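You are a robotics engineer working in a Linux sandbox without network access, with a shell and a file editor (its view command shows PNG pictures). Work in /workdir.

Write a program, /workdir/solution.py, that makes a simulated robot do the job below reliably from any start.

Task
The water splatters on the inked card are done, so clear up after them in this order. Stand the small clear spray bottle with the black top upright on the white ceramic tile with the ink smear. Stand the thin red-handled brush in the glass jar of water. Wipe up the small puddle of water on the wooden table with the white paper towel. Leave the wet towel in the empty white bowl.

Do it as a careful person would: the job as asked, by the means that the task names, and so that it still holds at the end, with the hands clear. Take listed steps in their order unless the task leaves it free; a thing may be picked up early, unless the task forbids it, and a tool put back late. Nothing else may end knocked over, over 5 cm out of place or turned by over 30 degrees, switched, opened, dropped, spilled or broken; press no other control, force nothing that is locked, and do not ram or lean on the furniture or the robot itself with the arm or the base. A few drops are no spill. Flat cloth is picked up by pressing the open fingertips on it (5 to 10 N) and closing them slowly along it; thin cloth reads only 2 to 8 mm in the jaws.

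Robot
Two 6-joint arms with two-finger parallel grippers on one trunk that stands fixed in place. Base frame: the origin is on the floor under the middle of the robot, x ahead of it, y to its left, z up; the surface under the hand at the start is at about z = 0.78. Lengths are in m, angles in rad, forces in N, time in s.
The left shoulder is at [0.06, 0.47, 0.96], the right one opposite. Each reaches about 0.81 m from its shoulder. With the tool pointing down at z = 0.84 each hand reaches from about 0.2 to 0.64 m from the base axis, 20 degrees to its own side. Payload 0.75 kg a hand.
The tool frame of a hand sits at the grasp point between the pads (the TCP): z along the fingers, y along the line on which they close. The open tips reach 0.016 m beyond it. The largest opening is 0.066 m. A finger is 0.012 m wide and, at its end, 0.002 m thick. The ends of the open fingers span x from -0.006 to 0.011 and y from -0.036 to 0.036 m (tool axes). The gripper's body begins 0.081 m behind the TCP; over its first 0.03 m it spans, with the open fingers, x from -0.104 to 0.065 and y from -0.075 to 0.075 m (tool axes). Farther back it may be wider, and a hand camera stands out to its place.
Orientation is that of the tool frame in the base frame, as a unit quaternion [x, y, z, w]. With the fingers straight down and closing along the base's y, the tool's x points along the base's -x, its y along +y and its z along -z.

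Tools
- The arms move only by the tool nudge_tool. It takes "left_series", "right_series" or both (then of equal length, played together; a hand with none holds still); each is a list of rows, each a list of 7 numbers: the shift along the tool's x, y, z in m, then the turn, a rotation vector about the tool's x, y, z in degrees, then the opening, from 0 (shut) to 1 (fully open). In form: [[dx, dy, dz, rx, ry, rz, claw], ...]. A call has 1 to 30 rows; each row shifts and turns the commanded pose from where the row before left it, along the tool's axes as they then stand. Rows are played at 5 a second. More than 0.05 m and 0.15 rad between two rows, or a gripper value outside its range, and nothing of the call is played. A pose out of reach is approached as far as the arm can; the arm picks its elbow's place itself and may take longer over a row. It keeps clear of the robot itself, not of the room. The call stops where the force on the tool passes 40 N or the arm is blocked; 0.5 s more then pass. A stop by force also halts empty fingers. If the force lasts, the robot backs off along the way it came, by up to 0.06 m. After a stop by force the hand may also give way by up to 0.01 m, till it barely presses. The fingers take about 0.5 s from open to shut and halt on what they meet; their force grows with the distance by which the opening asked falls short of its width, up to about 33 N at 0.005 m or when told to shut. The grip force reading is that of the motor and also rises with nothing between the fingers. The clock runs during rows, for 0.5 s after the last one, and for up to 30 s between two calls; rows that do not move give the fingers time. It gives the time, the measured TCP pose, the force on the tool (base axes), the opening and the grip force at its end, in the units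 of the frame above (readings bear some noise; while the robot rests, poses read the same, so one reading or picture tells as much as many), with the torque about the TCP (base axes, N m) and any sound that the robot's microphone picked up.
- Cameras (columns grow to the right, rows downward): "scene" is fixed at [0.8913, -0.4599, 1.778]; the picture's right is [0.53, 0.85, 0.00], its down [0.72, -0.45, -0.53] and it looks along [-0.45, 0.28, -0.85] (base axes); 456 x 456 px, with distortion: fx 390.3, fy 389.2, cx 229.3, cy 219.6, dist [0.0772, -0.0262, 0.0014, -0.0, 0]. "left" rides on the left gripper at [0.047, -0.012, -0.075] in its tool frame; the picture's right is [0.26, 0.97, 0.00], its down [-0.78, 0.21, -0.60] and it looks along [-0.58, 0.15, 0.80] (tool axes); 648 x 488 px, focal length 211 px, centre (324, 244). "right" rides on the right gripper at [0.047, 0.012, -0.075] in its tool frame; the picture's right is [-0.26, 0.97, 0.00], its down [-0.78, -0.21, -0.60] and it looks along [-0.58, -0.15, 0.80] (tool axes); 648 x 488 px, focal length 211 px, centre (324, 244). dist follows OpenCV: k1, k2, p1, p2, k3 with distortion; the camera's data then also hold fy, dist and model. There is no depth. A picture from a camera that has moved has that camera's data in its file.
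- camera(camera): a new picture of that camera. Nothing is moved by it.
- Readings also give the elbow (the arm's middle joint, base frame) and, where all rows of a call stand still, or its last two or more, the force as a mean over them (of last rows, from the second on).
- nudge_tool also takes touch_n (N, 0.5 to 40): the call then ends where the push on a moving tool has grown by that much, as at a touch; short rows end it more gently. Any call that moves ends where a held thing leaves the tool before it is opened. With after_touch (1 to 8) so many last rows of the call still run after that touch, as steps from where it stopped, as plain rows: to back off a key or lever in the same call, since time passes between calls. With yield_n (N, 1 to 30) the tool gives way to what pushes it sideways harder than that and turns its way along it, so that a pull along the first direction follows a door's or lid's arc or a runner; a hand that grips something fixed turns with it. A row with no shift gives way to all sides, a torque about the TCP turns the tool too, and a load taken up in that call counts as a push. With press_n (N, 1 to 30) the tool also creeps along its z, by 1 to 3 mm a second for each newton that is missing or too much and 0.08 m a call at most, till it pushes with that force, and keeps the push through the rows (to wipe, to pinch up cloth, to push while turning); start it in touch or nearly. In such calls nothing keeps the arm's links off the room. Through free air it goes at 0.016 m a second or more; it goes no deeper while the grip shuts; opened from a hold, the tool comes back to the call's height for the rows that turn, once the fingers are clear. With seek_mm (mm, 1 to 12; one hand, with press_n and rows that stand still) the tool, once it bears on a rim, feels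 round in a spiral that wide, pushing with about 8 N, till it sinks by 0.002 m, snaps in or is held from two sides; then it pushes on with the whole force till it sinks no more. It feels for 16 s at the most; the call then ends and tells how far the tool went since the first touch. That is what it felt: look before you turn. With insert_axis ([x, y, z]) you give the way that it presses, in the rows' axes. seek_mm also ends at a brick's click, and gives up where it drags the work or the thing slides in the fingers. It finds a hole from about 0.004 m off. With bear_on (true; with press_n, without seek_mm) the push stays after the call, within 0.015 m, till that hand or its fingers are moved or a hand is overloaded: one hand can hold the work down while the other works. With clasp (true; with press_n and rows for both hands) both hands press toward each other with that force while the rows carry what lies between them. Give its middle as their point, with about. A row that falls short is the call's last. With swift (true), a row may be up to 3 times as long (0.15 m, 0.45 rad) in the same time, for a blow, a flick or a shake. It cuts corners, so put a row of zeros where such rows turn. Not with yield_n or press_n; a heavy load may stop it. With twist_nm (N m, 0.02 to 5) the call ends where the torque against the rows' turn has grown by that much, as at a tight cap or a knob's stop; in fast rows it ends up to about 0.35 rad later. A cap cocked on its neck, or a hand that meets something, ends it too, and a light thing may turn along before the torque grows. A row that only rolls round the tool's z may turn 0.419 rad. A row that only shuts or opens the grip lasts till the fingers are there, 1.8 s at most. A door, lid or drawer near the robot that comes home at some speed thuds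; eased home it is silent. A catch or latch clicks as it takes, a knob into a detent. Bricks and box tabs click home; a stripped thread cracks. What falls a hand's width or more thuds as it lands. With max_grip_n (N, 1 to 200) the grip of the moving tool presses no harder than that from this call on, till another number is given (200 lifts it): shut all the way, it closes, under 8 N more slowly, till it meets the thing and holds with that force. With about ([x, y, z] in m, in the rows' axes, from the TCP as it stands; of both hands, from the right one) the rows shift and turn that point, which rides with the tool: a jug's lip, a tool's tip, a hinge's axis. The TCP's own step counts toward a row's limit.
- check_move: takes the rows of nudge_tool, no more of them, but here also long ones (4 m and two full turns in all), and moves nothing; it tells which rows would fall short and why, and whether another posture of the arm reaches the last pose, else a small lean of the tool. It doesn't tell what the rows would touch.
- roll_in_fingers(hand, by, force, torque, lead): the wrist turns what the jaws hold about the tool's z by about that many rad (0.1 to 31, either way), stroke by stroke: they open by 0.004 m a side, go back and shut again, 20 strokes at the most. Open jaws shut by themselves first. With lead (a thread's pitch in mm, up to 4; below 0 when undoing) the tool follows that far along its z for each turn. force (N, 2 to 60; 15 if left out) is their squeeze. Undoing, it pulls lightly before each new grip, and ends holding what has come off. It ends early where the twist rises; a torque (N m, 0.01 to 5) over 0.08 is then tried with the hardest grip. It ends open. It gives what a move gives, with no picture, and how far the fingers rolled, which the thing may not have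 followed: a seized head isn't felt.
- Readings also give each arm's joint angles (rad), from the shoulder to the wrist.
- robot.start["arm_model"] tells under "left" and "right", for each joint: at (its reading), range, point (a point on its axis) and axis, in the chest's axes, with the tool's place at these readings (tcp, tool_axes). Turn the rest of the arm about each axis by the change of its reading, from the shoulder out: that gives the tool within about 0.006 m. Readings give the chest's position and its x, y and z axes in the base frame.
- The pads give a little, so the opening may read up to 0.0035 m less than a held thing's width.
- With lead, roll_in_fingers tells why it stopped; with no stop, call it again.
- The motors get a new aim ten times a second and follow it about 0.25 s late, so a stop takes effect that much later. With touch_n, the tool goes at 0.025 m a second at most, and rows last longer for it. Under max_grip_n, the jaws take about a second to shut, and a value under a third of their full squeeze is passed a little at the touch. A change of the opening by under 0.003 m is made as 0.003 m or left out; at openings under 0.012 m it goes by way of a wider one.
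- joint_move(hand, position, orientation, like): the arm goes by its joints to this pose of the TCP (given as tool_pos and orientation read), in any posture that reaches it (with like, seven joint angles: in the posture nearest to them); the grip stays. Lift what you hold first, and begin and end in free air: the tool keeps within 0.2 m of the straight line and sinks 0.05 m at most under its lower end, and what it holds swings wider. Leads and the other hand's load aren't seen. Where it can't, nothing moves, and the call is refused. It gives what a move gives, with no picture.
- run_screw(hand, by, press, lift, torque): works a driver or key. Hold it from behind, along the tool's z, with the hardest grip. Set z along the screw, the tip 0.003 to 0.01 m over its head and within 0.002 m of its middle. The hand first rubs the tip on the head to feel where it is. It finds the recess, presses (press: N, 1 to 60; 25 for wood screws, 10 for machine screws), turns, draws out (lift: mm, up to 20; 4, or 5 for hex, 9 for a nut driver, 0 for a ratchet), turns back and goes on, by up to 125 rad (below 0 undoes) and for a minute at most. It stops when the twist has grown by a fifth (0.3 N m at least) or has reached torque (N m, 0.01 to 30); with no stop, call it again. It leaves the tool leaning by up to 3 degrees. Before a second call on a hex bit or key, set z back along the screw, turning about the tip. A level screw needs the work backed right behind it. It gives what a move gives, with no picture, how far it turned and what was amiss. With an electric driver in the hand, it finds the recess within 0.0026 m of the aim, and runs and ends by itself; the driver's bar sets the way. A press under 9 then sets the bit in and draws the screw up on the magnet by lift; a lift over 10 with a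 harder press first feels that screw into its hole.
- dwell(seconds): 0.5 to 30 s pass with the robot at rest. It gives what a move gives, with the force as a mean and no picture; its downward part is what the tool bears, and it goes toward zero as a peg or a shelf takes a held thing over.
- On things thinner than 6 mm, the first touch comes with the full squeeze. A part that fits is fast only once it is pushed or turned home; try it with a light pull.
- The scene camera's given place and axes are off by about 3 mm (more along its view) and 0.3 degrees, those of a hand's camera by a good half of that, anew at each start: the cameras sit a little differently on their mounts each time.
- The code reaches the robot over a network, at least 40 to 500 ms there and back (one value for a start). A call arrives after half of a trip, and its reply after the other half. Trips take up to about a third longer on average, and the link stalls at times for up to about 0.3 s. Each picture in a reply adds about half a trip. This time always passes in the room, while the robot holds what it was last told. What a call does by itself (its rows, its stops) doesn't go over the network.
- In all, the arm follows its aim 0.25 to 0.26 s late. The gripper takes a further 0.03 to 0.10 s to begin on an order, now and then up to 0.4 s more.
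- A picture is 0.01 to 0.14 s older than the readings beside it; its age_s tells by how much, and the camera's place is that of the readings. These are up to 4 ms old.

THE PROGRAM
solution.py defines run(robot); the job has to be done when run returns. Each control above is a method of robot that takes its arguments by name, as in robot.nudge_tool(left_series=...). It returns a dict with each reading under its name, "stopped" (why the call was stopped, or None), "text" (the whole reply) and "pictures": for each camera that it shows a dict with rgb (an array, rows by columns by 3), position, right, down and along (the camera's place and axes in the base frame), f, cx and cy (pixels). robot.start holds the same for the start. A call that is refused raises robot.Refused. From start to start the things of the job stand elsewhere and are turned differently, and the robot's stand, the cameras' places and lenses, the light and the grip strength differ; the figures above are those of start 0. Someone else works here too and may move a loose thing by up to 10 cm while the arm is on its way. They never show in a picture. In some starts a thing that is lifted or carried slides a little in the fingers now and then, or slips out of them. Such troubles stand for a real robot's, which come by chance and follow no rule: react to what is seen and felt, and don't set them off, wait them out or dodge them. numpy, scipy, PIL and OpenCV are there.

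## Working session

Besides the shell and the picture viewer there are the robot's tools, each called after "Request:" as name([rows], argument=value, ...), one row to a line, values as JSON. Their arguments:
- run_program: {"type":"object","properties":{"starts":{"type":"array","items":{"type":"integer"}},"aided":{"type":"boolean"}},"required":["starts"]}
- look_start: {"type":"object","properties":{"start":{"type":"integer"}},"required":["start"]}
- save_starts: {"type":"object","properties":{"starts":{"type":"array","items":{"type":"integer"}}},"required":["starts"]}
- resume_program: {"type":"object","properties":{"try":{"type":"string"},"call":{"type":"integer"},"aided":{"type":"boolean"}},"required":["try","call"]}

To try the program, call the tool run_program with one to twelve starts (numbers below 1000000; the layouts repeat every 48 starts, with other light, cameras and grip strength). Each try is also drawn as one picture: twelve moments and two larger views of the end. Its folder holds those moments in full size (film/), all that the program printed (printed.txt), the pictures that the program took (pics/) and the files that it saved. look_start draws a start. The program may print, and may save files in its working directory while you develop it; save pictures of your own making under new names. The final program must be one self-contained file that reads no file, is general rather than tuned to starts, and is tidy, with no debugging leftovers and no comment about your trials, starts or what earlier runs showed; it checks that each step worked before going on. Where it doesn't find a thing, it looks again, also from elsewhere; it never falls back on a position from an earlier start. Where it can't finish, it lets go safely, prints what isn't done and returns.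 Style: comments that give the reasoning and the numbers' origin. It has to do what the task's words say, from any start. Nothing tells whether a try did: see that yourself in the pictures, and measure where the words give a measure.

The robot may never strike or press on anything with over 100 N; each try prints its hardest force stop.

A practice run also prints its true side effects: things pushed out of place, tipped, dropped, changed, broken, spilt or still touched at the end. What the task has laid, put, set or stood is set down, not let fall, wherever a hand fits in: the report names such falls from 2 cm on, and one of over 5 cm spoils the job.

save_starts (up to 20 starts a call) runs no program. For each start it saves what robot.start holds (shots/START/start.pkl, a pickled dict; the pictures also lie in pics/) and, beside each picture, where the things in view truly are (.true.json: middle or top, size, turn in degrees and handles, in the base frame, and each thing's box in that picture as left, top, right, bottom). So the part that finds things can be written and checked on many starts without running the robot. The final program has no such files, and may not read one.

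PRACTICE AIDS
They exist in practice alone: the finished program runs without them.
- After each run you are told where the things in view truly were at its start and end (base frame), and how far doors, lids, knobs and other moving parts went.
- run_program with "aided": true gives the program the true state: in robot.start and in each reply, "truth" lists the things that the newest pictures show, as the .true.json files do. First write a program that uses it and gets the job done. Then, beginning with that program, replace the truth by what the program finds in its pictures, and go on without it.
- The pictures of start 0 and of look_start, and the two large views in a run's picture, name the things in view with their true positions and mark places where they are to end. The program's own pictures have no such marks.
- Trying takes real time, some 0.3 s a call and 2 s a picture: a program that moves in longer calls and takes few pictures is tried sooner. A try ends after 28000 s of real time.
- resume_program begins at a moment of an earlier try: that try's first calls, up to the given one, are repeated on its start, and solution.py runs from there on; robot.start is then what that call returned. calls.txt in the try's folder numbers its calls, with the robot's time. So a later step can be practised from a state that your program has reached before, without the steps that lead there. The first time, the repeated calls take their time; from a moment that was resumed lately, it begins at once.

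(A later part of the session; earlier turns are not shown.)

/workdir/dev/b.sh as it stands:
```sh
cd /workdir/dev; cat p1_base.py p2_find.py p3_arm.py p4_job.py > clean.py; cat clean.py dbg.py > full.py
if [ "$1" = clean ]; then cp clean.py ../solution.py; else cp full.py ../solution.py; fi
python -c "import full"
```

View /workdir/dev/a.png

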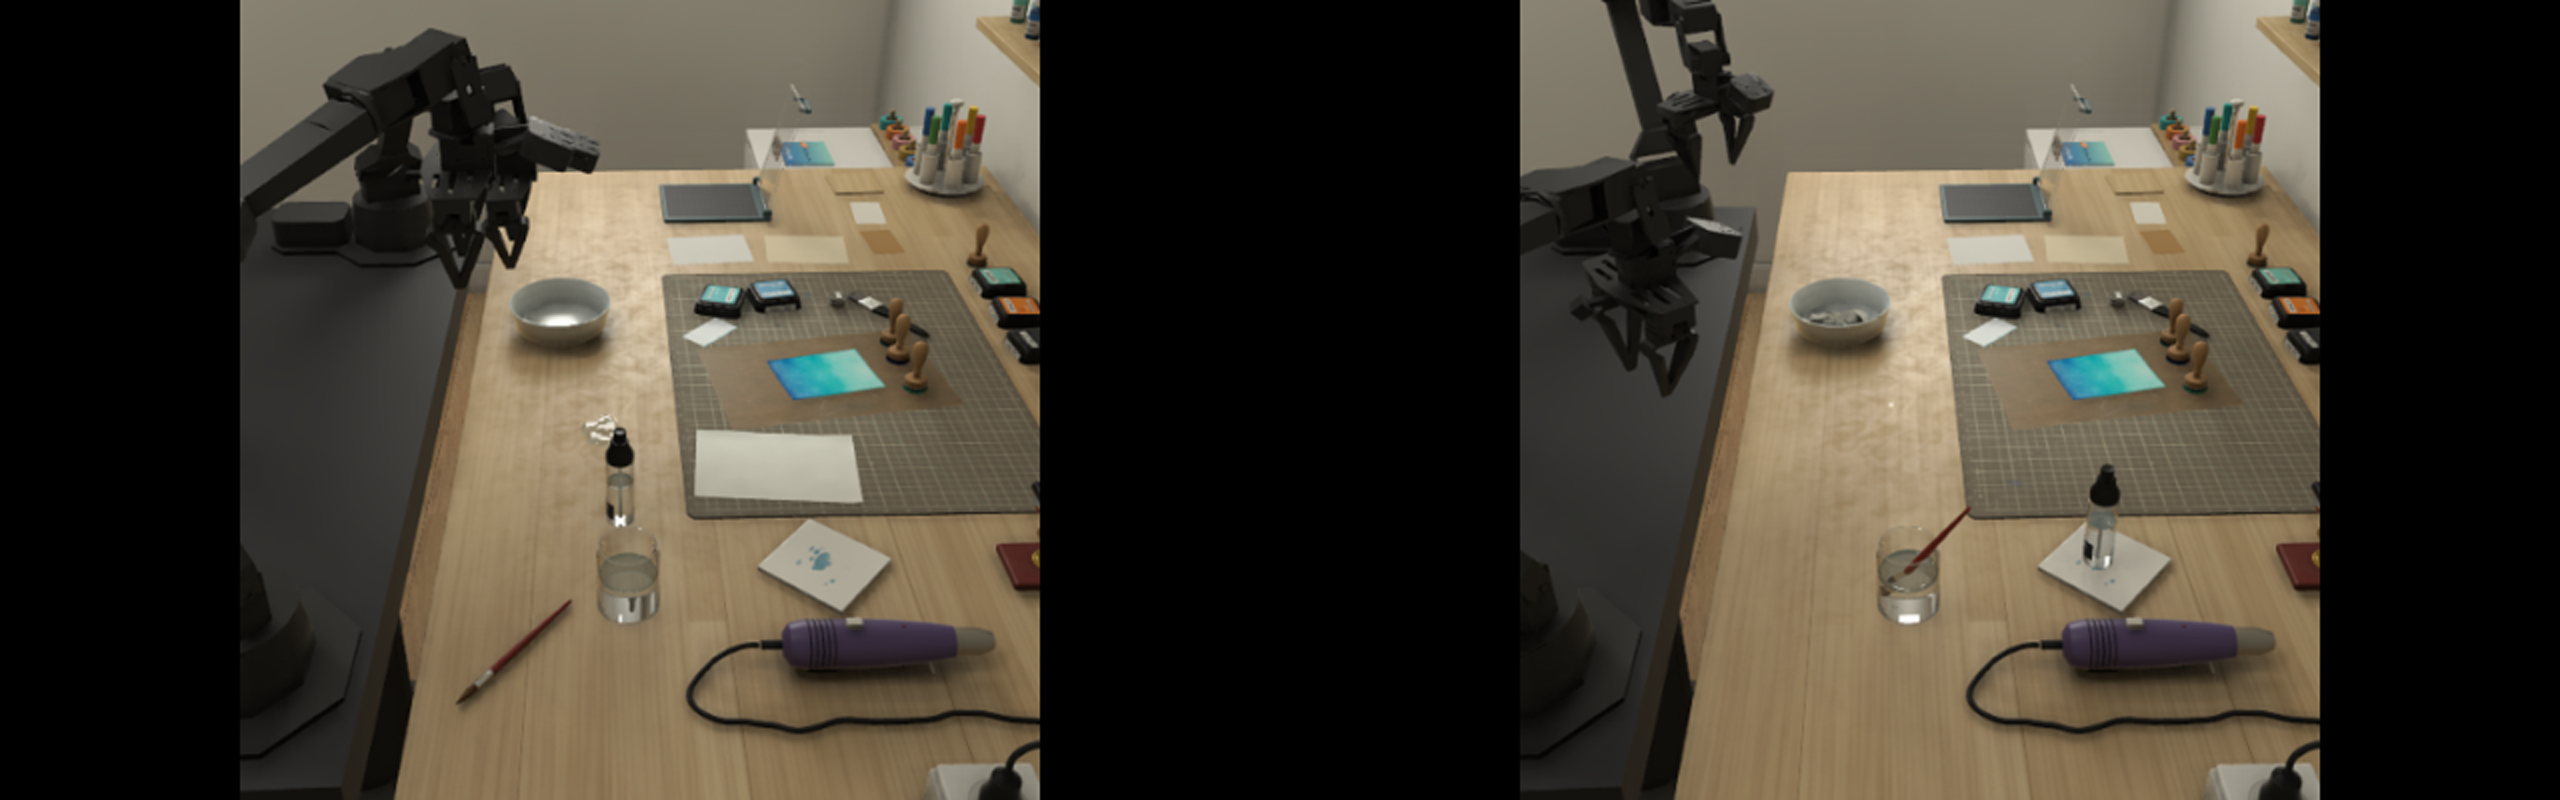

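Request:
run_program(starts=[480000,480001,480002,480003,480005,480006,480007,480008,480009,480011,480012,480013])

```text
start 480000: the program ran to its end; ended at 456 s after 216 calls; force stops 0; side effects: none; picture: runs/034_start480000/film.png
truly, at the start (base frame, m): mister bottle middle [0.42, -0.2, 0.831], turned -90.0 degrees; palette tile middle [0.718, -0.301, 0.783], turned 152.0 degrees; round brush middle [0.313, -0.357, 0.784], turned 97.0 degrees; water jar middle [0.426, -0.385, 0.823], turned -146.0 degrees; paper towel middle [0.62, -0.104, 0.784], its own corners [[0.525, -0.026, 0.785], [0.512, -0.163, 0.784], [0.716, -0.182, 0.785], [0.729, -0.045, 0.787]], 100% lying open; water dish middle [0.317, 0.305, 0.803], turned -84.0 degrees; spray button middle [0.42, -0.2, 0.904], slid to -0.0 (shut 0.0, open 0.006); spray top middle [0.42, -0.2, 0.843], turned -90.0 degrees; card offcut middle [0.566, 0.237, 0.783], its own corners [[0.578, 0.281, 0.783], [0.522, 0.225, 0.783], [0.554, 0.193, 0.783], [0.61, 0.25, 0.783]], 100% lying open
truly, at the end (base frame, m): mister bottle middle [0.72, -0.291, 0.838], turned -64.0 degrees; palette tile middle [0.718, -0.301, 0.783], turned 151.0 degrees; round brush middle [0.442, -0.394, 0.859], turned 142.0 degrees; water jar middle [0.426, -0.385, 0.823], turned -146.0 degrees; paper towel middle [0.31, 0.318, 0.798], its own corners [[0.26, 0.293, 0.785], [0.295, 0.25, 0.785], [0.38, 0.311, 0.785], [0.308, 0.38, 0.833]], 35% lying open; water dish middle [0.317, 0.305, 0.803], turned -84.0 degrees
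truly, parts that move: spray button slides from 0 (shut) to 6 (open) mm: -0 at the start, -0 to -0 on the way, -0 at the end; heat tool switch slides from 0 (shut) to 12 (open) mm: 0 at the start, 0 to 0 on the way, 0 at the end; embossing press lever turns from -18 (shut) to 0 (open) degrees: -18 at the start, -18 to -18 on the way, -18 at the end
Trouble: stopped in row 1 (right hand): the held thing left the tool; the commanded pose is now the measured one
Trouble: stopped in row 7 (right hand): the held thing left the tool; the commanded pose is now the measured one

start 480001: the program ran to its end; ended at 388 s after 173 calls; force stops 0; side effects: none; picture: runs/034_start480001/film.png
truly, at the start (base frame, m): mister bottle middle [0.42, 0.0, 0.831], turned -90.0 degrees; palette tile middle [0.576, -0.116, 0.783], turned -155.0 degrees; round brush middle [0.336, -0.222, 0.784], turned 85.0 degrees; water jar middle [0.439, -0.084, 0.823], turned -16.0 degrees; paper towel middle [0.62, 0.096, 0.784], its own corners [[0.525, 0.174, 0.785], [0.512, 0.037, 0.784], [0.716, 0.017, 0.785], [0.729, 0.154, 0.787]], 100% lying open; water dish middle [0.289, 0.473, 0.803], turned -162.0 degrees; spray button middle [0.42, 0.0, 0.904], slid to -0.0 (shut 0.0, open 0.006); spray top middle [0.42, 0.0, 0.843], turned -90.0 degrees
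truly, at the end (base frame, m): mister bottle middle [0.573, -0.111, 0.838], turned -144.0 degrees; palette tile middle [0.576, -0.116, 0.783], turned -155.0 degrees; round brush middle [0.456, -0.075, 0.859], turned -160.0 degrees; water jar middle [0.439, -0.084, 0.823], turned -16.0 degrees; paper towel middle [0.293, 0.471, 0.799], its own corners [[0.253, 0.416, 0.811], [0.353, 0.461, 0.798], [0.313, 0.541, 0.82], [0.254, 0.465, 0.785]], 22% lying open; water dish middle [0.289, 0.473, 0.803], turned -162.0 degrees
truly, parts that move: spray button slides from 0 (shut) to 6 (open) mm: -0 at the start, -0 to -0 on the way, -0 at the end; heat tool switch slides from 0 (shut) to 12 (open) mm: 0 at the start, 0 to 0 on the way, 0 at the end; embossing press lever turns from -18 (shut) to 0 (open) degrees: -18 at the start, -18 to -18 on the way, -18 at the end

start 480002: the program ran to its end; ended at 350 s after 171 calls; force stops 0; side effects: none; picture: runs/034_start480002/film.png
truly, at the start (base frame, m): mister bottle middle [0.42, -0.05, 0.831], turned -90.0 degrees; palette tile middle [0.576, -0.13, 0.783], turned -6.0 degrees; round brush middle [0.316, -0.395, 0.784], turned 17.0 degrees; water jar middle [0.319, -0.139, 0.823], turned -92.0 degrees; paper towel middle [0.62, 0.046, 0.784], its own corners [[0.525, 0.124, 0.785], [0.512, -0.013, 0.784], [0.716, -0.032, 0.785], [0.729, 0.105, 0.787]], 100% lying open; water dish middle [0.312, 0.418, 0.803], turned 65.0 degrees; spray button middle [0.42, -0.05, 0.904], slid to -0.0 (shut 0.0, open 0.006); spray top middle [0.42, -0.05, 0.843], turned -90.0 degrees; card offcut middle [0.566, 0.387, 0.783], its own corners [[0.578, 0.431, 0.783], [0.522, 0.375, 0.783], [0.554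, 0.343, 0.783], [0.61, 0.4, 0.783]], 100% lying open
truly, at the end (base frame, m): mister bottle middle [0.559, -0.127, 0.838], turned -145.0 degrees; palette tile middle [0.576, -0.13, 0.783], turned -6.0 degrees; round brush middle [0.31, -0.122, 0.859], turned -70.0 degrees; water jar middle [0.319, -0.139, 0.823], turned -92.0 degrees; paper towel middle [0.31, 0.404, 0.8], its own corners [[0.286, 0.348, 0.831], [0.333, 0.363, 0.785], [0.322, 0.445, 0.813], [0.277, 0.422, 0.789]], 27% lying open; water dish middle [0.312, 0.418, 0.803], turned 65.0 degrees; spray button middle [0.559, -0.127, 0.911], slid to -0.0 (shut 0.0, open 0.006); spray top middle [0.559, -0.127, 0.85], turned -145.0 degrees
truly, parts that move: spray button slides from 0 (shut) to 6 (open) mm: -0 at the start, -0 to -0 on the way, -0 at the end; heat tool switch slides from 0 (shut) to 12 (open) mm: 0 at the start, 0 to 0 on the way, 0 at the end; embossing press lever turns from -18 (shut) to 0 (open) degrees: -18 at the start, -18 to -18 on the way, -18 at the end

start 480003: the program ran to its end; ended at 350 s after 169 calls; force stops 0; side effects: none; picture: runs/034_start480003/film.png
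truly, at the start (base frame, m): mister bottle middle [0.42, -0.2, 0.831], turned -90.0 degrees; palette tile middle [0.679, -0.286, 0.783], turned 91.0 degrees; round brush middle [0.276, -0.379, 0.784], turned 77.0 degrees; water jar middle [0.43, -0.382, 0.823], turned 11.0 degrees; paper towel middle [0.62, -0.104, 0.784], its own corners [[0.525, -0.026, 0.785], [0.512, -0.163, 0.784], [0.716, -0.183, 0.785], [0.729, -0.046, 0.787]], 100% lying open; water dish middle [0.363, 0.287, 0.803], turned 169.0 degrees; spray button middle [0.42, -0.2, 0.904], slid to -0.0 (shut 0.0, open 0.006); spray top middle [0.42, -0.2, 0.843], turned -90.0 degrees; heat tool switch middle [0.65, -0.43, 0.834], slid to 0.0 (shut 0.0, open 0.012); heat tool middle [0.687, -0.43, 0.805], turned -90.0 degrees
truly, at the end (base frame, m): mister bottle middle [0.675, -0.281, 0.838], turned -98.0 degrees; palette tile middle [0.679, -0.286, 0.783], turned 91.0 degrees; round brush middle [0.444, -0.395, 0.859], turned 141.0 degrees; water jar middle [0.43, -0.382, 0.823], turned 11.0 degrees; paper towel middle [0.36, 0.293, 0.794], its own corners [[0.303, 0.266, 0.791], [0.335, 0.231, 0.799], [0.423, 0.266, 0.795], [0.375, 0.349, 0.785]], 37% lying open; water dish middle [0.363, 0.287, 0.803], turned 169.0 degrees
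truly, parts that move: spray button slides from 0 (shut) to 6 (open) mm: -0 at the start, -0 to -0 on the way, -0 at the end; heat tool switch slides from 0 (shut) to 12 (open) mm: 0 at the start, 0 to 0 on the way, 0 at the end; embossing press lever turns from -18 (shut) to 0 (open) degrees: -18 at the start, -18 to -18 on the way, -18 at the end

start 480005: the program ran to its end; ended at 351 s after 171 calls; force stops 0; side effects: none; picture: runs/034_start480005/film.png
truly, at the start (base frame, m): mister bottle middle [0.42, -0.05, 0.831], turned -90.0 degrees; palette tile middle [0.638, -0.125, 0.783], turned -4.0 degrees; round brush middle [0.363, -0.38, 0.784], turned 135.0 degrees; water jar middle [0.415, -0.2, 0.823], turned -111.0 degrees; paper towel middle [0.62, 0.046, 0.784], its own corners [[0.525, 0.124, 0.785], [0.512, -0.013, 0.784], [0.716, -0.032, 0.785], [0.729, 0.105, 0.787]], 100% lying open; water dish middle [0.317, 0.475, 0.803], turned -129.0 degrees; spray button middle [0.42, -0.05, 0.904], slid to -0.0 (shut 0.0, open 0.006); spray top middle [0.42, -0.05, 0.843], turned -90.0 degrees; heat tool switch middle [0.65, -0.28, 0.834], slid to 0.0 (shut 0.0, open 0.012)
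truly, at the end (base frame, m): mister bottle middle [0.634, -0.115, 0.838], turned -96.0 degrees; palette tile middle [0.638, -0.125, 0.783], turned -4.0 degrees; round brush middle [0.434, -0.198, 0.859], turned 178.0 degrees; water jar middle [0.415, -0.2, 0.823], turned -111.0 degrees; paper towel middle [0.317, 0.47, 0.797], its own corners [[0.297, 0.412, 0.805], [0.353, 0.446, 0.785], [0.371, 0.522, 0.824], [0.274, 0.479, 0.793]], 22% lying open; water dish middle [0.317, 0.475, 0.803], turned -129.0 degrees
truly, parts that move: spray button slides from 0 (shut) to 6 (open) mm: -0 at the start, -0 to -0 on the way, -0 at the end; heat tool switch slides from 0 (shut) to 12 (open) mm: 0 at the start, 0 to 0 on the way, 0 at the end; embossing press lever turns from -18 (shut) to 0 (open) degrees: -18 at the start, -18 to -18 on the way, -18 at the end

start 480006: the program ran to its end; ended at 472 s after 227 calls; force stops 0; side effects: none; picture: runs/034_start480006/film.png
truly, at the start (base frame, m): mister bottle middle [0.42, 0.1, 0.831], turned -90.0 degrees; palette tile middle [0.571, 0.012, 0.783], turned -160.0 degrees; round brush middle [0.318, -0.12, 0.784], turned 166.0 degrees; water jar middle [0.43, -0.029, 0.823], turned 171.0 degrees; paper towel middle [0.62, 0.196, 0.784], its own corners [[0.525, 0.274, 0.785], [0.512, 0.137, 0.784], [0.716, 0.117, 0.785], [0.729, 0.254, 0.787]], 100% lying open; water dish middle [0.402, 0.455, 0.803], turned -2.0 degrees; spray button middle [0.42, 0.1, 0.904], slid to -0.0 (shut 0.0, open 0.006); spray top middle [0.42, 0.1, 0.843], turned -90.0 degrees; heat tool switch middle [0.65, -0.13, 0.834], slid to 0.0 (shut 0.0, open 0.012)
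truly, at the end (base frame, m): mister bottle middle [0.56, 0.01, 0.838], turned -63.0 degrees; palette tile middle [0.571, 0.012, 0.783], turned -160.0 degrees; round brush middle [0.448, -0.024, 0.859], turned 14.0 degrees; water jar middle [0.43, -0.029, 0.823], turned 171.0 degrees; paper towel middle [0.404, 0.446, 0.797], its own corners [[0.35, 0.412, 0.808], [0.451, 0.42, 0.803], [0.47, 0.478, 0.824], [0.361, 0.505, 0.796]], 35% lying open; water dish middle [0.402, 0.455, 0.803], turned -2.0 degrees
truly, parts that move: spray button slides from 0 (shut) to 6 (open) mm: -0 at the start, -0 to -0 on the way, -0 at the end; heat tool switch slides from 0 (shut) to 12 (open) mm: 0 at the start, 0 to 0 on the way, 0 at the end; embossing press lever turns from -18 (shut) to 0 (open) degrees: -18 at the start, -18 to -18 on the way, -18 at the end
Trouble: the brush is not in the jaws
Trouble: the brush is no longer where it was

start 480007: the program ran to its end; ended at 384 s after 171 calls; force stops 0; side effects: none; picture: runs/034_start480007/film.png
truly, at the start (base frame, m): mister bottle middle [0.42, 0.0, 0.831], turned -90.0 degrees; palette tile middle [0.676, -0.112, 0.783], turned 173.0 degrees; round brush middle [0.319, -0.306, 0.784], turned 42.0 degrees; water jar middle [0.34, -0.112, 0.823], turned -6.0 degrees; paper towel middle [0.62, 0.096, 0.784], its own corners [[0.525, 0.174, 0.785], [0.512, 0.037, 0.784], [0.716, 0.017, 0.785], [0.729, 0.154, 0.787]], 100% lying open; water dish middle [0.386, 0.412, 0.803], turned 82.0 degrees; spray button middle [0.42, 0.0, 0.904], slid to -0.0 (shut 0.0, open 0.006); spray top middle [0.42, 0.0, 0.843], turned -90.0 degrees; card offcut middle [0.566, 0.437, 0.783], its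 own corners [[0.579, 0.481, 0.783], [0.522, 0.425, 0.783], [0.554, 0.393, 0.783], [0.61, 0.45, 0.783]], 100% lying open
truly, at the end (base frame, m): mister bottle middle [0.674, -0.105, 0.838], turned -52.0 degrees; palette tile middle [0.676, -0.112, 0.783], turned 173.0 degrees; round brush middle [0.331, -0.095, 0.859], turned -73.0 degrees; water jar middle [0.34, -0.112, 0.823], turned -6.0 degrees; paper towel middle [0.379, 0.401, 0.797], its own corners [[0.335, 0.357, 0.837], [0.418, 0.375, 0.785], [0.414, 0.443, 0.821], [0.351, 0.395, 0.79]], 27% lying open; water dish middle [0.386, 0.412, 0.803], turned 82.0 degrees
truly, parts that move: spray button slides from 0 (shut) to 6 (open) mm: -0 at the start, -0 to -0 on the way, -0 at the end; heat tool switch slides from 0 (shut) to 12 (open) mm: 0 at the start, 0 to 0 on the way, 0 at the end; embossing press lever turns from -18 (shut) to 0 (open) degrees: -18 at the start, -18 to -18 on the way, -18 at the end

start 480008: the program ran to its end; ended at 410 s after 170 calls; force stops 0; side effects: none; picture: runs/034_start480008/film.png
truly, at the start (base frame, m): mister bottle middle [0.42, 0.05, 0.831], turned -90.0 degrees; palette tile middle [0.576, -0.035, 0.783], turned -9.0 degrees; round brush middle [0.336, -0.284, 0.784], turned 5.0 degrees; water jar middle [0.377, -0.218, 0.823], turned 173.0 degrees; paper towel middle [0.62, 0.146, 0.784], its own corners [[0.525, 0.224, 0.785], [0.512, 0.087, 0.784], [0.716, 0.068, 0.785], [0.729, 0.205, 0.787]], 100% lying open; water dish middle [0.349, 0.565, 0.803], turned 159.0 degrees; spray button middle [0.42, 0.05, 0.904], slid to -0.0 (shut 0.0, open 0.006); spray top middle [0.42, 0.05, 0.843], turned -90.0 degrees
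truly, at the end (base frame, m): mister bottle middle [0.569, -0.038, 0.838], turned -138.0 degrees; palette tile middle [0.576, -0.035, 0.783], turned -9.0 degrees; round brush middle [0.395, -0.222, 0.859], turned 171.0 degrees; water jar middle [0.377, -0.218, 0.823], turned 173.0 degrees; paper towel middle [0.353, 0.558, 0.799], its own corners [[0.377, 0.501, 0.815], [0.405, 0.56, 0.796], [0.394, 0.571, 0.789], [0.316, 0.607, 0.804]], 30% lying open; water dish middle [0.349, 0.565, 0.803], turned 159.0 degrees
truly, parts that move: spray button slides from 0 (shut) to 6 (open) mm: -0 at the start, -0 to -0 on the way, -0 at the end; heat tool switch slides from 0 (shut) to 12 (open) mm: 0 at the start, 0 to 0 on the way, 0 at the end; embossing press lever turns from -18 (shut) to 0 (open) degrees: -18 at the start, -18 to -18 on the way, -18 at the end

start 480009: the program ran to its end; ended at 427 s after 207 calls; force stops 0; side effects: none; picture: runs/034_start480009/film.png
truly, at the start (base frame, m): mister bottle middle [0.42, 0.05, 0.831], turned -90.0 degrees; palette tile middle [0.619, -0.048, 0.783], turned -83.0 degrees; round brush middle [0.384, -0.24, 0.784], turned 126.0 degrees; water jar middle [0.352, -0.015, 0.823], turned -89.0 degrees; paper towel middle [0.62, 0.146, 0.784], its own corners [[0.525, 0.224, 0.785], [0.512, 0.087, 0.784], [0.716, 0.067, 0.785], [0.729, 0.204, 0.787]], 100% lying open; water dish middle [0.324, 0.553, 0.803], turned -128.0 degrees; spray button middle [0.42, 0.05, 0.904], slid to -0.0 (shut 0.0, open 0.006); spray top middle [0.42, 0.05, 0.843], turned -90.0 degrees; heat tool switch middle [0.65, -0.18, 0.834], slid to 0.0 (shut 0.0, open 0.012)
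truly, at the end (base frame, m): mister bottle middle [0.611, -0.04, 0.838], turned -48.0 degrees; palette tile middle [0.619, -0.048, 0.783], turned -83.0 degrees; round brush middle [0.368, -0.006, 0.859], turned -149.0 degrees; water jar middle [0.352, -0.015, 0.823], turned -89.0 degrees; paper towel middle [0.309, 0.556, 0.794], its own corners [[0.28, 0.598, 0.816], [0.277, 0.503, 0.81], [0.374, 0.523, 0.791], [0.352, 0.592, 0.807]], 30% lying open; water dish middle [0.324, 0.553, 0.803], turned -128.0 degrees
truly, parts that move: spray button slides from 0 (shut) to 6 (open) mm: -0 at the start, -0 to -0 on the way, -0 at the end; heat tool switch slides from 0 (shut) to 12 (open) mm: 0 at the start, 0 to 0 on the way, 0 at the end; embossing press lever turns from -18 (shut) to 0 (open) degrees: -18 at the start, -18 to -18 on the way, -18 at the end
Trouble: stopped in row 6 (left hand): the held thing left the tool; the commanded pose is now the measured one
Trouble: stopped in row 5 (left hand): the held thing left the tool; the commanded pose is now the measured one

start 480011: the program ran to its end; ended at 387 s after 183 calls; force stops 0; side effects: none; picture: runs/034_start480011/film.png
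truly, at the start (base frame, m): mister bottle middle [0.42, 0.0, 0.831], turned -90.0 degrees; palette tile middle [0.656, -0.094, 0.783], turned 60.0 degrees; round brush middle [0.291, -0.375, 0.784], turned 13.0 degrees; water jar middle [0.382, -0.122, 0.823], turned 78.0 degrees; paper towel middle [0.62, 0.096, 0.784], its own corners [[0.525, 0.174, 0.785], [0.512, 0.037, 0.784], [0.716, 0.017, 0.785], [0.729, 0.154, 0.787]], 100% lying open; water dish middle [0.367, 0.5, 0.803], turned -19.0 degrees; spray button middle [0.42, 0.0, 0.904], slid to -0.0 (shut 0.0, open 0.006); spray top middle [0.42, 0.0, 0.843], turned -90.0 degrees
truly, at the end (base frame, m): mister bottle middle [0.656, -0.087, 0.838], turned -61.0 degrees; palette tile middle [0.656, -0.094, 0.783], turned 60.0 degrees; round brush middle [0.377, -0.104, 0.859], turned -75.0 degrees; water jar middle [0.382, -0.122, 0.823], turned 78.0 degrees; paper towel middle [0.363, 0.499, 0.798], its own corners [[0.338, 0.449, 0.785], [0.369, 0.472, 0.814], [0.41, 0.559, 0.831], [0.337, 0.491, 0.785]], 23% lying open; water dish middle [0.367, 0.5, 0.803], turned -19.0 degrees
truly, parts that move: spray button slides from 0 (shut) to 6 (open) mm: -0 at the start, -0 to -0 on the way, -0 at the end; heat tool switch slides from 0 (shut) to 12 (open) mm: 0 at the start, 0 to 0 on the way, 0 at the end; embossing press lever turns from -18 (shut) to 0 (open) degrees: -18 at the start, -18 to -18 on the way, -18 at the end
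Trouble: the brush is no longer where it was

start 480012: the program ran to its end; ended at 533 s after 273 calls; force stops 0; side effects: none; picture: runs/034_start480012/film.png
truly, at the start (base frame, m): mister bottle middle [0.42, 0.0, 0.831], turned -90.0 degrees; palette tile middle [0.728, -0.101, 0.783], turned 51.0 degrees; round brush middle [0.43, -0.347, 0.784], turned -61.0 degrees; water jar middle [0.375, -0.108, 0.823], turned -75.0 degrees; paper towel middle [0.62, 0.096, 0.784], its own corners [[0.525, 0.174, 0.785], [0.512, 0.037, 0.784], [0.716, 0.018, 0.785], [0.729, 0.155, 0.787]], 100% lying open; water dish middle [0.297, 0.463, 0.803], turned -74.0 degrees; spray button middle [0.42, 0.0, 0.904], slid to -0.0 (shut 0.0, open 0.006); spray top middle [0.42, 0.0, 0.843], turned -90.0 degrees
truly, at the end (base frame, m): mister bottle middle [0.706, -0.095, 0.838], turned -30.0 degrees; palette tile middle [0.728, -0.101, 0.783], turned 51.0 degrees; round brush middle [0.352, -0.104, 0.859], turned -61.0 degrees; water jar middle [0.363, -0.12, 0.823], turned -83.0 degrees; paper towel middle [0.284, 0.476, 0.802], its own corners [[0.28, 0.43, 0.785], [0.311, 0.439, 0.785], [0.348, 0.504, 0.809], [0.228, 0.488, 0.832]], 30% lying open; water dish middle [0.297, 0.463, 0.803], turned -74.0 degrees
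truly, parts that move: spray button slides from 0 (shut) to 6 (open) mm: -0 at the start, -0 to -0 on the way, -0 at the end; heat tool switch slides from 0 (shut) to 12 (open) mm: 0 at the start, 0 to 0 on the way, 0 at the end; embossing press lever turns from -18 (shut) to 0 (open) degrees: -18 at the start, -18 to -18 on the way, -18 at the end
Trouble: the brush is not in the jaws
Trouble: the brush is not in the jaws
Trouble: the jar has been moved

start 480013: the program ran to its end; ended at 373 s after 189 calls; force stops 0; side effects: none; picture: runs/034_start480013/film.png
truly, at the start (base frame, m): mister bottle middle [0.42, 0.0, 0.831], turned -90.0 degrees; palette tile middle [0.614, -0.095, 0.783], turned -11.0 degrees; round brush middle [0.282, -0.21, 0.784], turned 156.0 degrees; water jar middle [0.38, -0.073, 0.823], turned -104.0 degrees; paper towel middle [0.62, 0.096, 0.784], its own corners [[0.525, 0.174, 0.785], [0.512, 0.037, 0.784], [0.716, 0.017, 0.785], [0.729, 0.154, 0.787]], 100% lying open; water dish middle [0.311, 0.458, 0.803], turned 102.0 degrees; spray button middle [0.42, 0.0, 0.904], slid to -0.0 (shut 0.0, open 0.006); spray top middle [0.42, 0.0, 0.843], turned -90.0 degrees
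truly, at the end (base frame, m): mister bottle middle [0.613, -0.092, 0.838], turned -108.0 degrees; palette tile middle [0.614, -0.095, 0.783], turned -11.0 degrees; round brush middle [0.395, -0.062, 0.859], turned -150.0 degrees; water jar middle [0.38, -0.073, 0.823], turned -104.0 degrees; paper towel middle [0.299, 0.447, 0.796], its own corners [[0.33, 0.5, 0.792], [0.248, 0.47, 0.797], [0.281, 0.405, 0.79], [0.306, 0.413, 0.823]], 26% lying open; water dish middle [0.311, 0.458, 0.803], turned 102.0 degrees
truly, parts that move: spray button slides from 0 (shut) to 6 (open) mm: -0 at the start, -0 to -0 on the way, -0 at the end; heat tool switch slides from 0 (shut) to 12 (open) mm: 0 at the start, 0 to 0 on the way, 0 at the end; embossing press lever turns from -18 (shut) to 0 (open) degrees: -18 at the start, -18 to -18 on the way, -18 at the end
Trouble: stopped in row 2 (left hand): the held thing left the tool; the commanded pose is now the measured one
```

```bash
cd /workdir/dev; ls ../runs/034_start480012/pics | grep png | sed 's/.png//' | tr '\n' ' '; python ends2.py 34; cp a.png b.png
```

```text
000_left 000_right 000_scene 004_left 006_left 009_left 011_left 015_right 018_right 020_right 023_right 027_left 028_scene 030_left 031_scene 034_left 035_scene 037_left 038_scene 042_right 043_scene 047_right 049_right 052_right 056_right 059_right 063_right 064_left 065_scene 067_right 068_left 069_scene 080_right 081_scene 083_right 084_scene 088_right 090_right 092_right 104_right 105_left 106_scene 108_right 109_left 110_scene 112_right 113_left 114_scene 122_right 123_scene 127_right 131_right 135_right 149_right 150_scene 153_right 156_right 160_right 173_right 174_scene 177_right 179_right 182_right 193_right 194_left 195_scene 201_right 202_left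 203_scene 205_right 206_left 207_scene 209_right 210_left 211_scene 219_right 220_scene 223_left 224_scene 226_left 227_scene 231_left 245_left 246_scene 250_left 275_right 276_scene 281_left 282_right 283_scene 285_left 286_right 287_scene 294_left 295_scene 298_right 299_scene 301_right 302_scene 
```

View /workdir/runs/034_start480012/film.png

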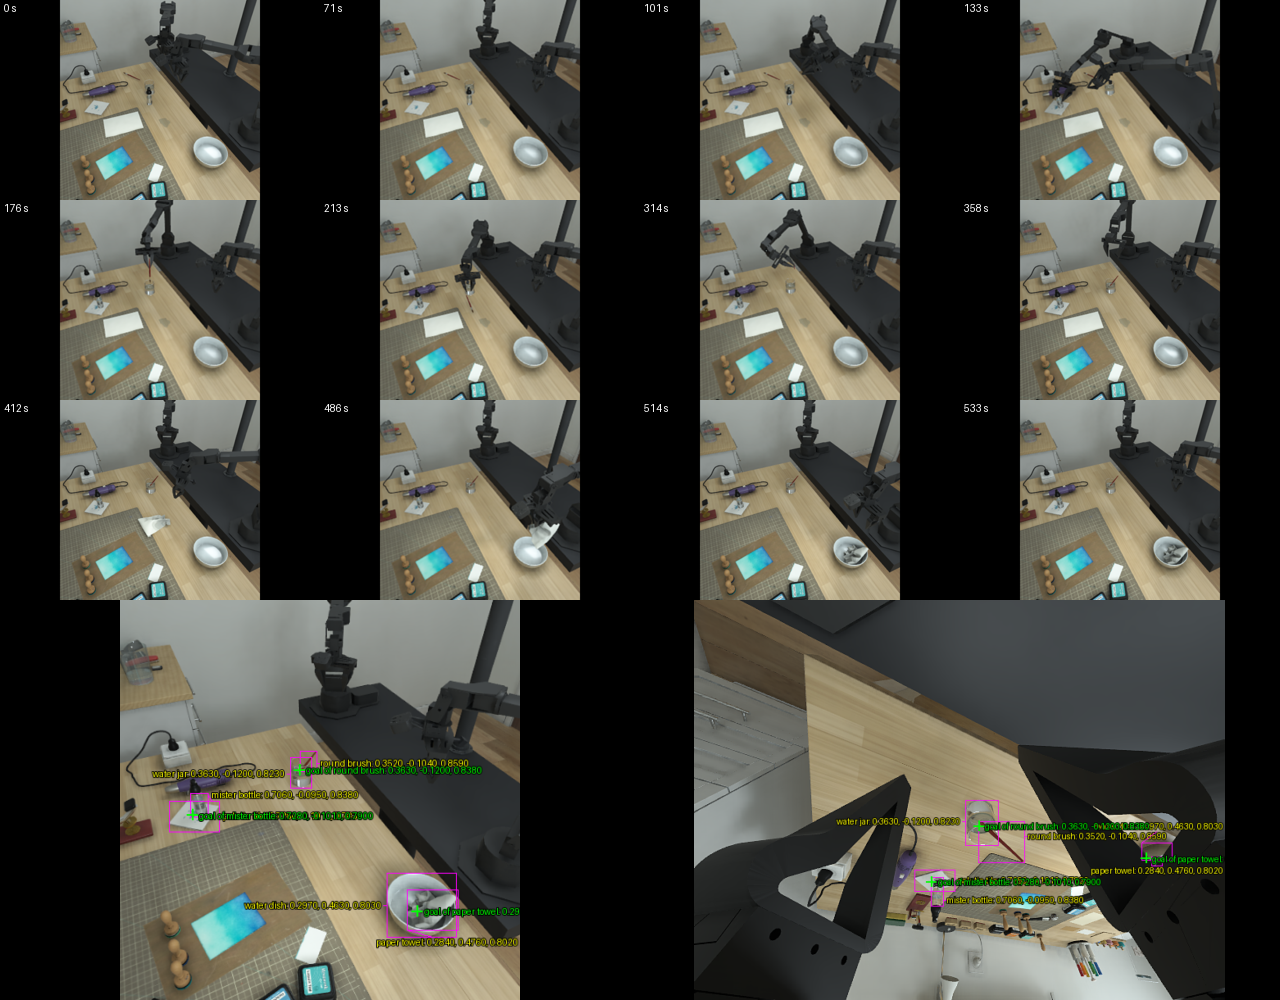

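View /workdir/dev/b.png

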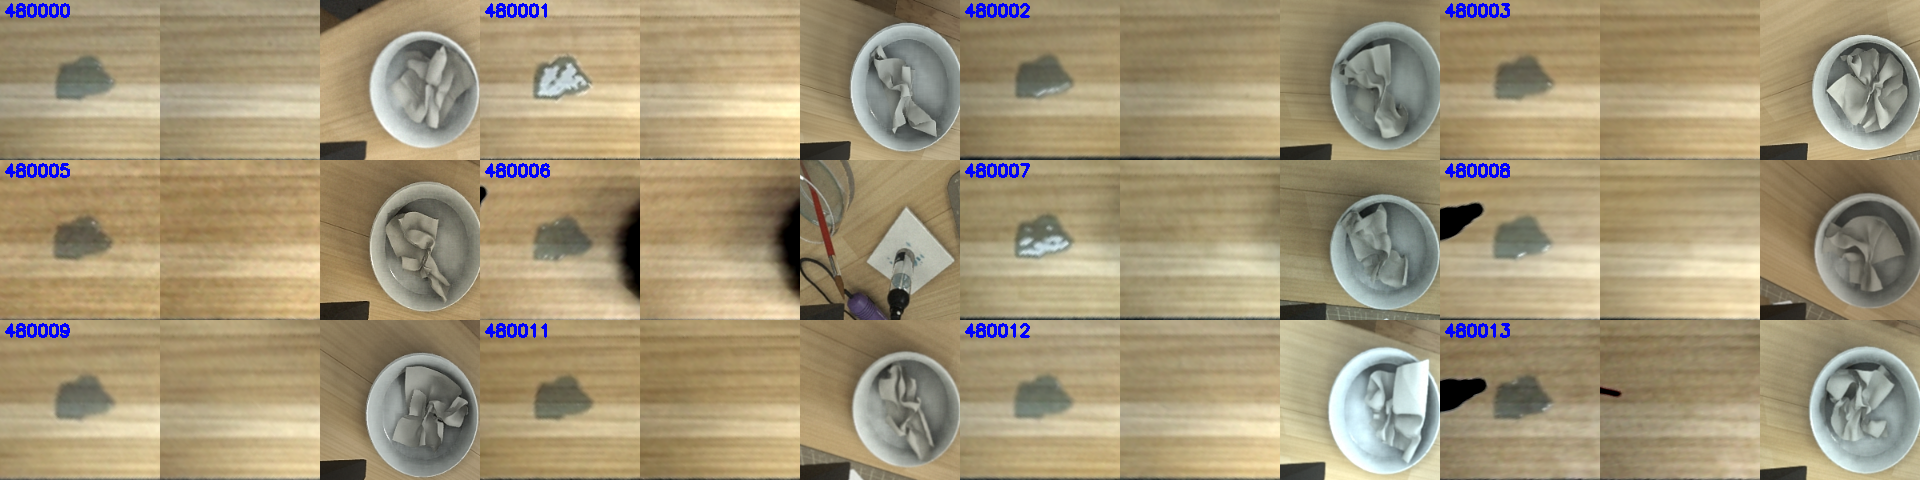

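```bash
cd /workdir/dev; ls ../runs/034_start480006/pics | grep png | sed 's/.png//' | tr '\n' ' '; cat > sheet.py <<'E'
import sys,glob,cv2,numpy as np
d=glob.glob('/workdir/runs/%s*/pics'%sys.argv[1])[0]; n=int(sys.argv[2]); ims=[]
for k in sys.argv[3:]:
    f=glob.glob(d+'/%03d_*.png'%int(k))[0]; im=cv2.resize(cv2.imread(f),(432,325),interpolation=cv2.INTER_AREA)
    cv2.putText(im,f.split('/')[-1][:-4],(4,318),0,0.55,(0,255,255),1); ims.append(im)
while len(ims)%n: ims.append(ims[0]*0)
cv2.imwrite('/workdir/dev/a.png',np.vstack([np.hstack(ims[i:i+n]) for i in range(0,len(ims),n)]))
E
python sheet.py 034_start480012 4 83 84 104 105 106 108 109 112 113 114 122 123 135 149 160 173; cp a.png b.png
```

```text
000_left 000_right 000_scene 004_left 006_left 009_left 011_left 015_right 018_right 020_right 023_right 027_left 028_scene 032_left 034_left 036_left 042_left 044_left 048_left 049_right 050_scene 052_left 053_right 054_scene 066_left 067_scene 071_right 072_scene 076_right 078_right 083_right 095_right 096_scene 100_right 102_right 104_right 119_right 120_scene 123_right 126_right 134_right 135_scene 138_right 141_right 143_right 154_right 155_left 156_scene 158_right 159_left 160_scene 162_right 163_left 164_scene 172_right 173_scene 176_left 177_scene 179_left 180_scene 184_left 199_left 200_scene 204_left 229_right 230_scene 235_left 236_right 237_scene 239_left 240_right 241_scene 248_left 249_scene 251_left 252_scene 255_right 256_scene 
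```

View /workdir/dev/b.png

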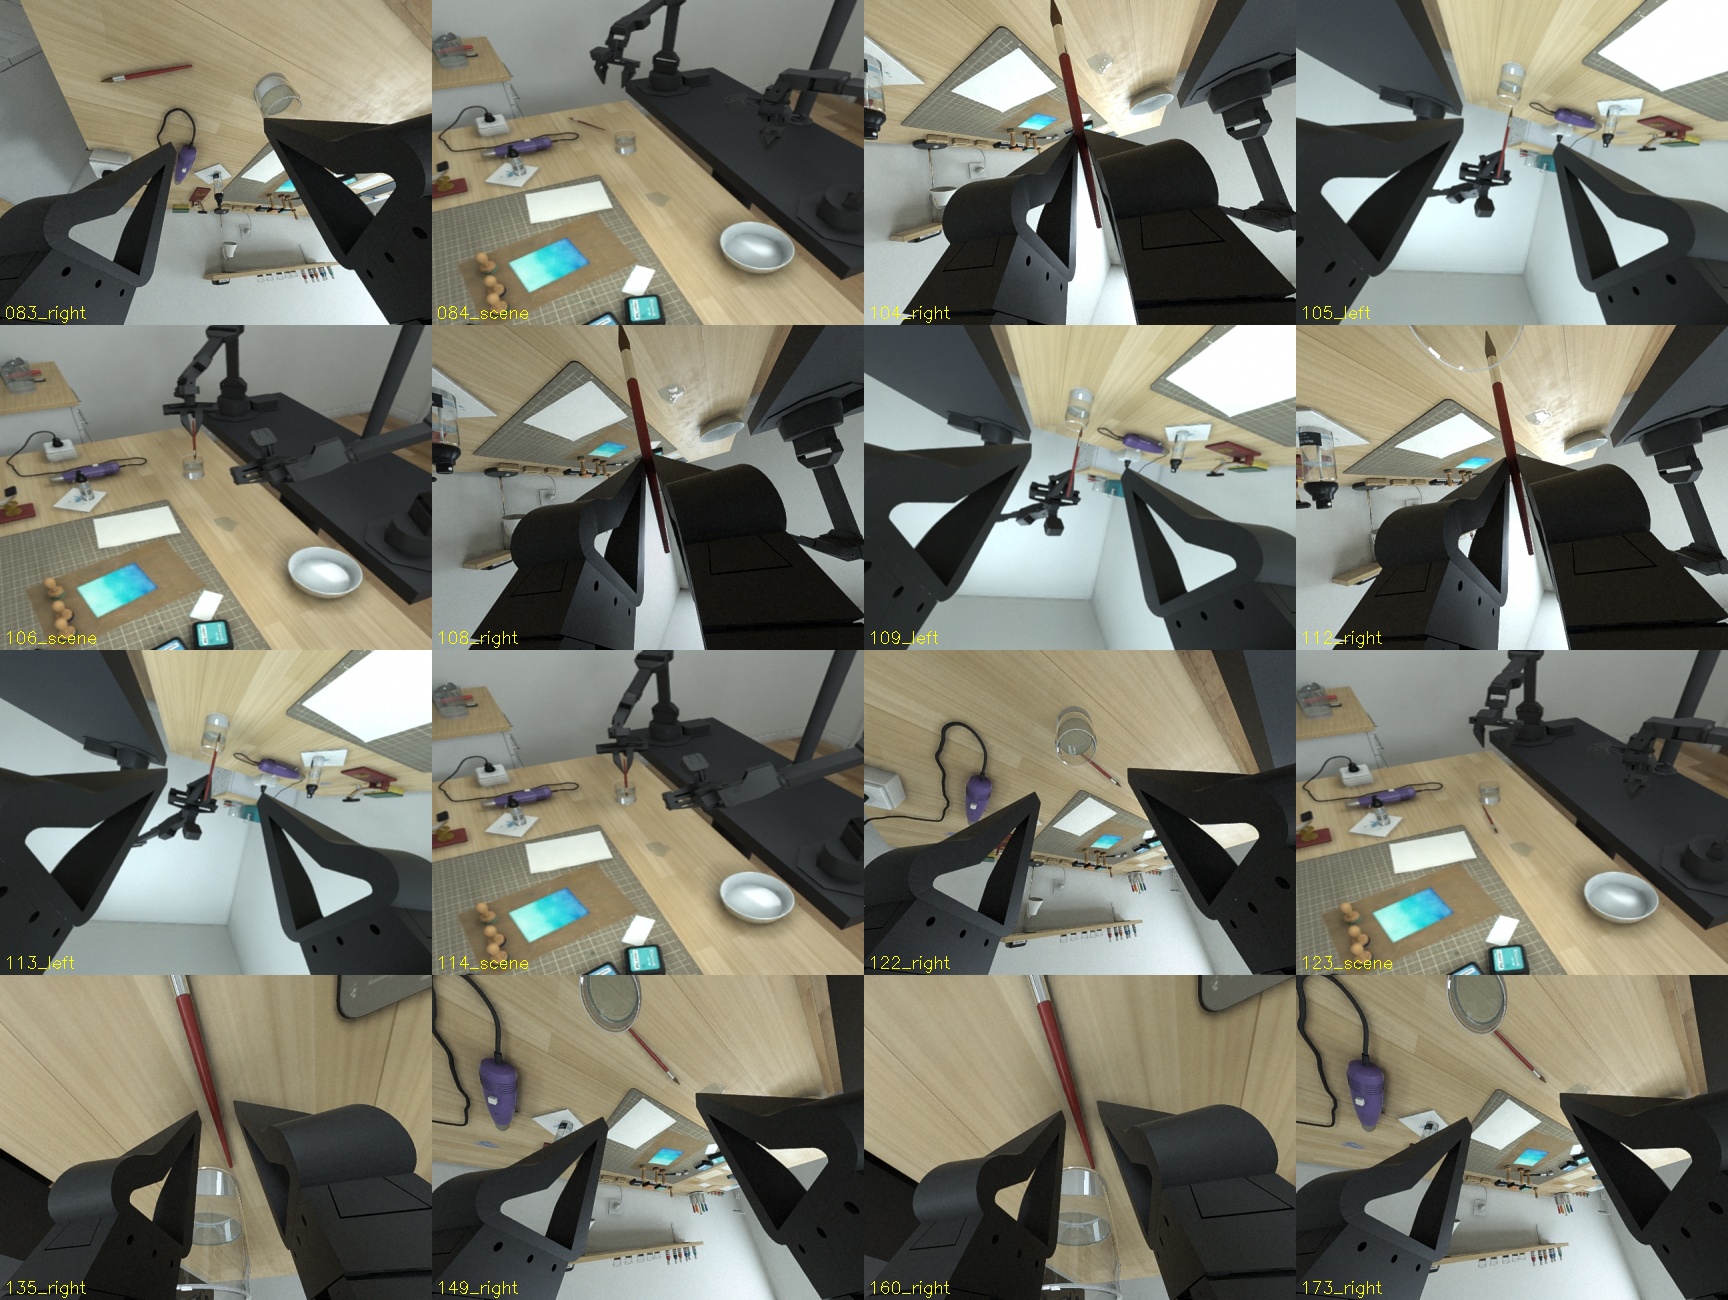

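```bash
cd /workdir/dev; python sheet.py 034_start480006 4 71 83 95 104 119 123 126 134 135 138 143 154; sh b.sh
```

```text
(no output)
```

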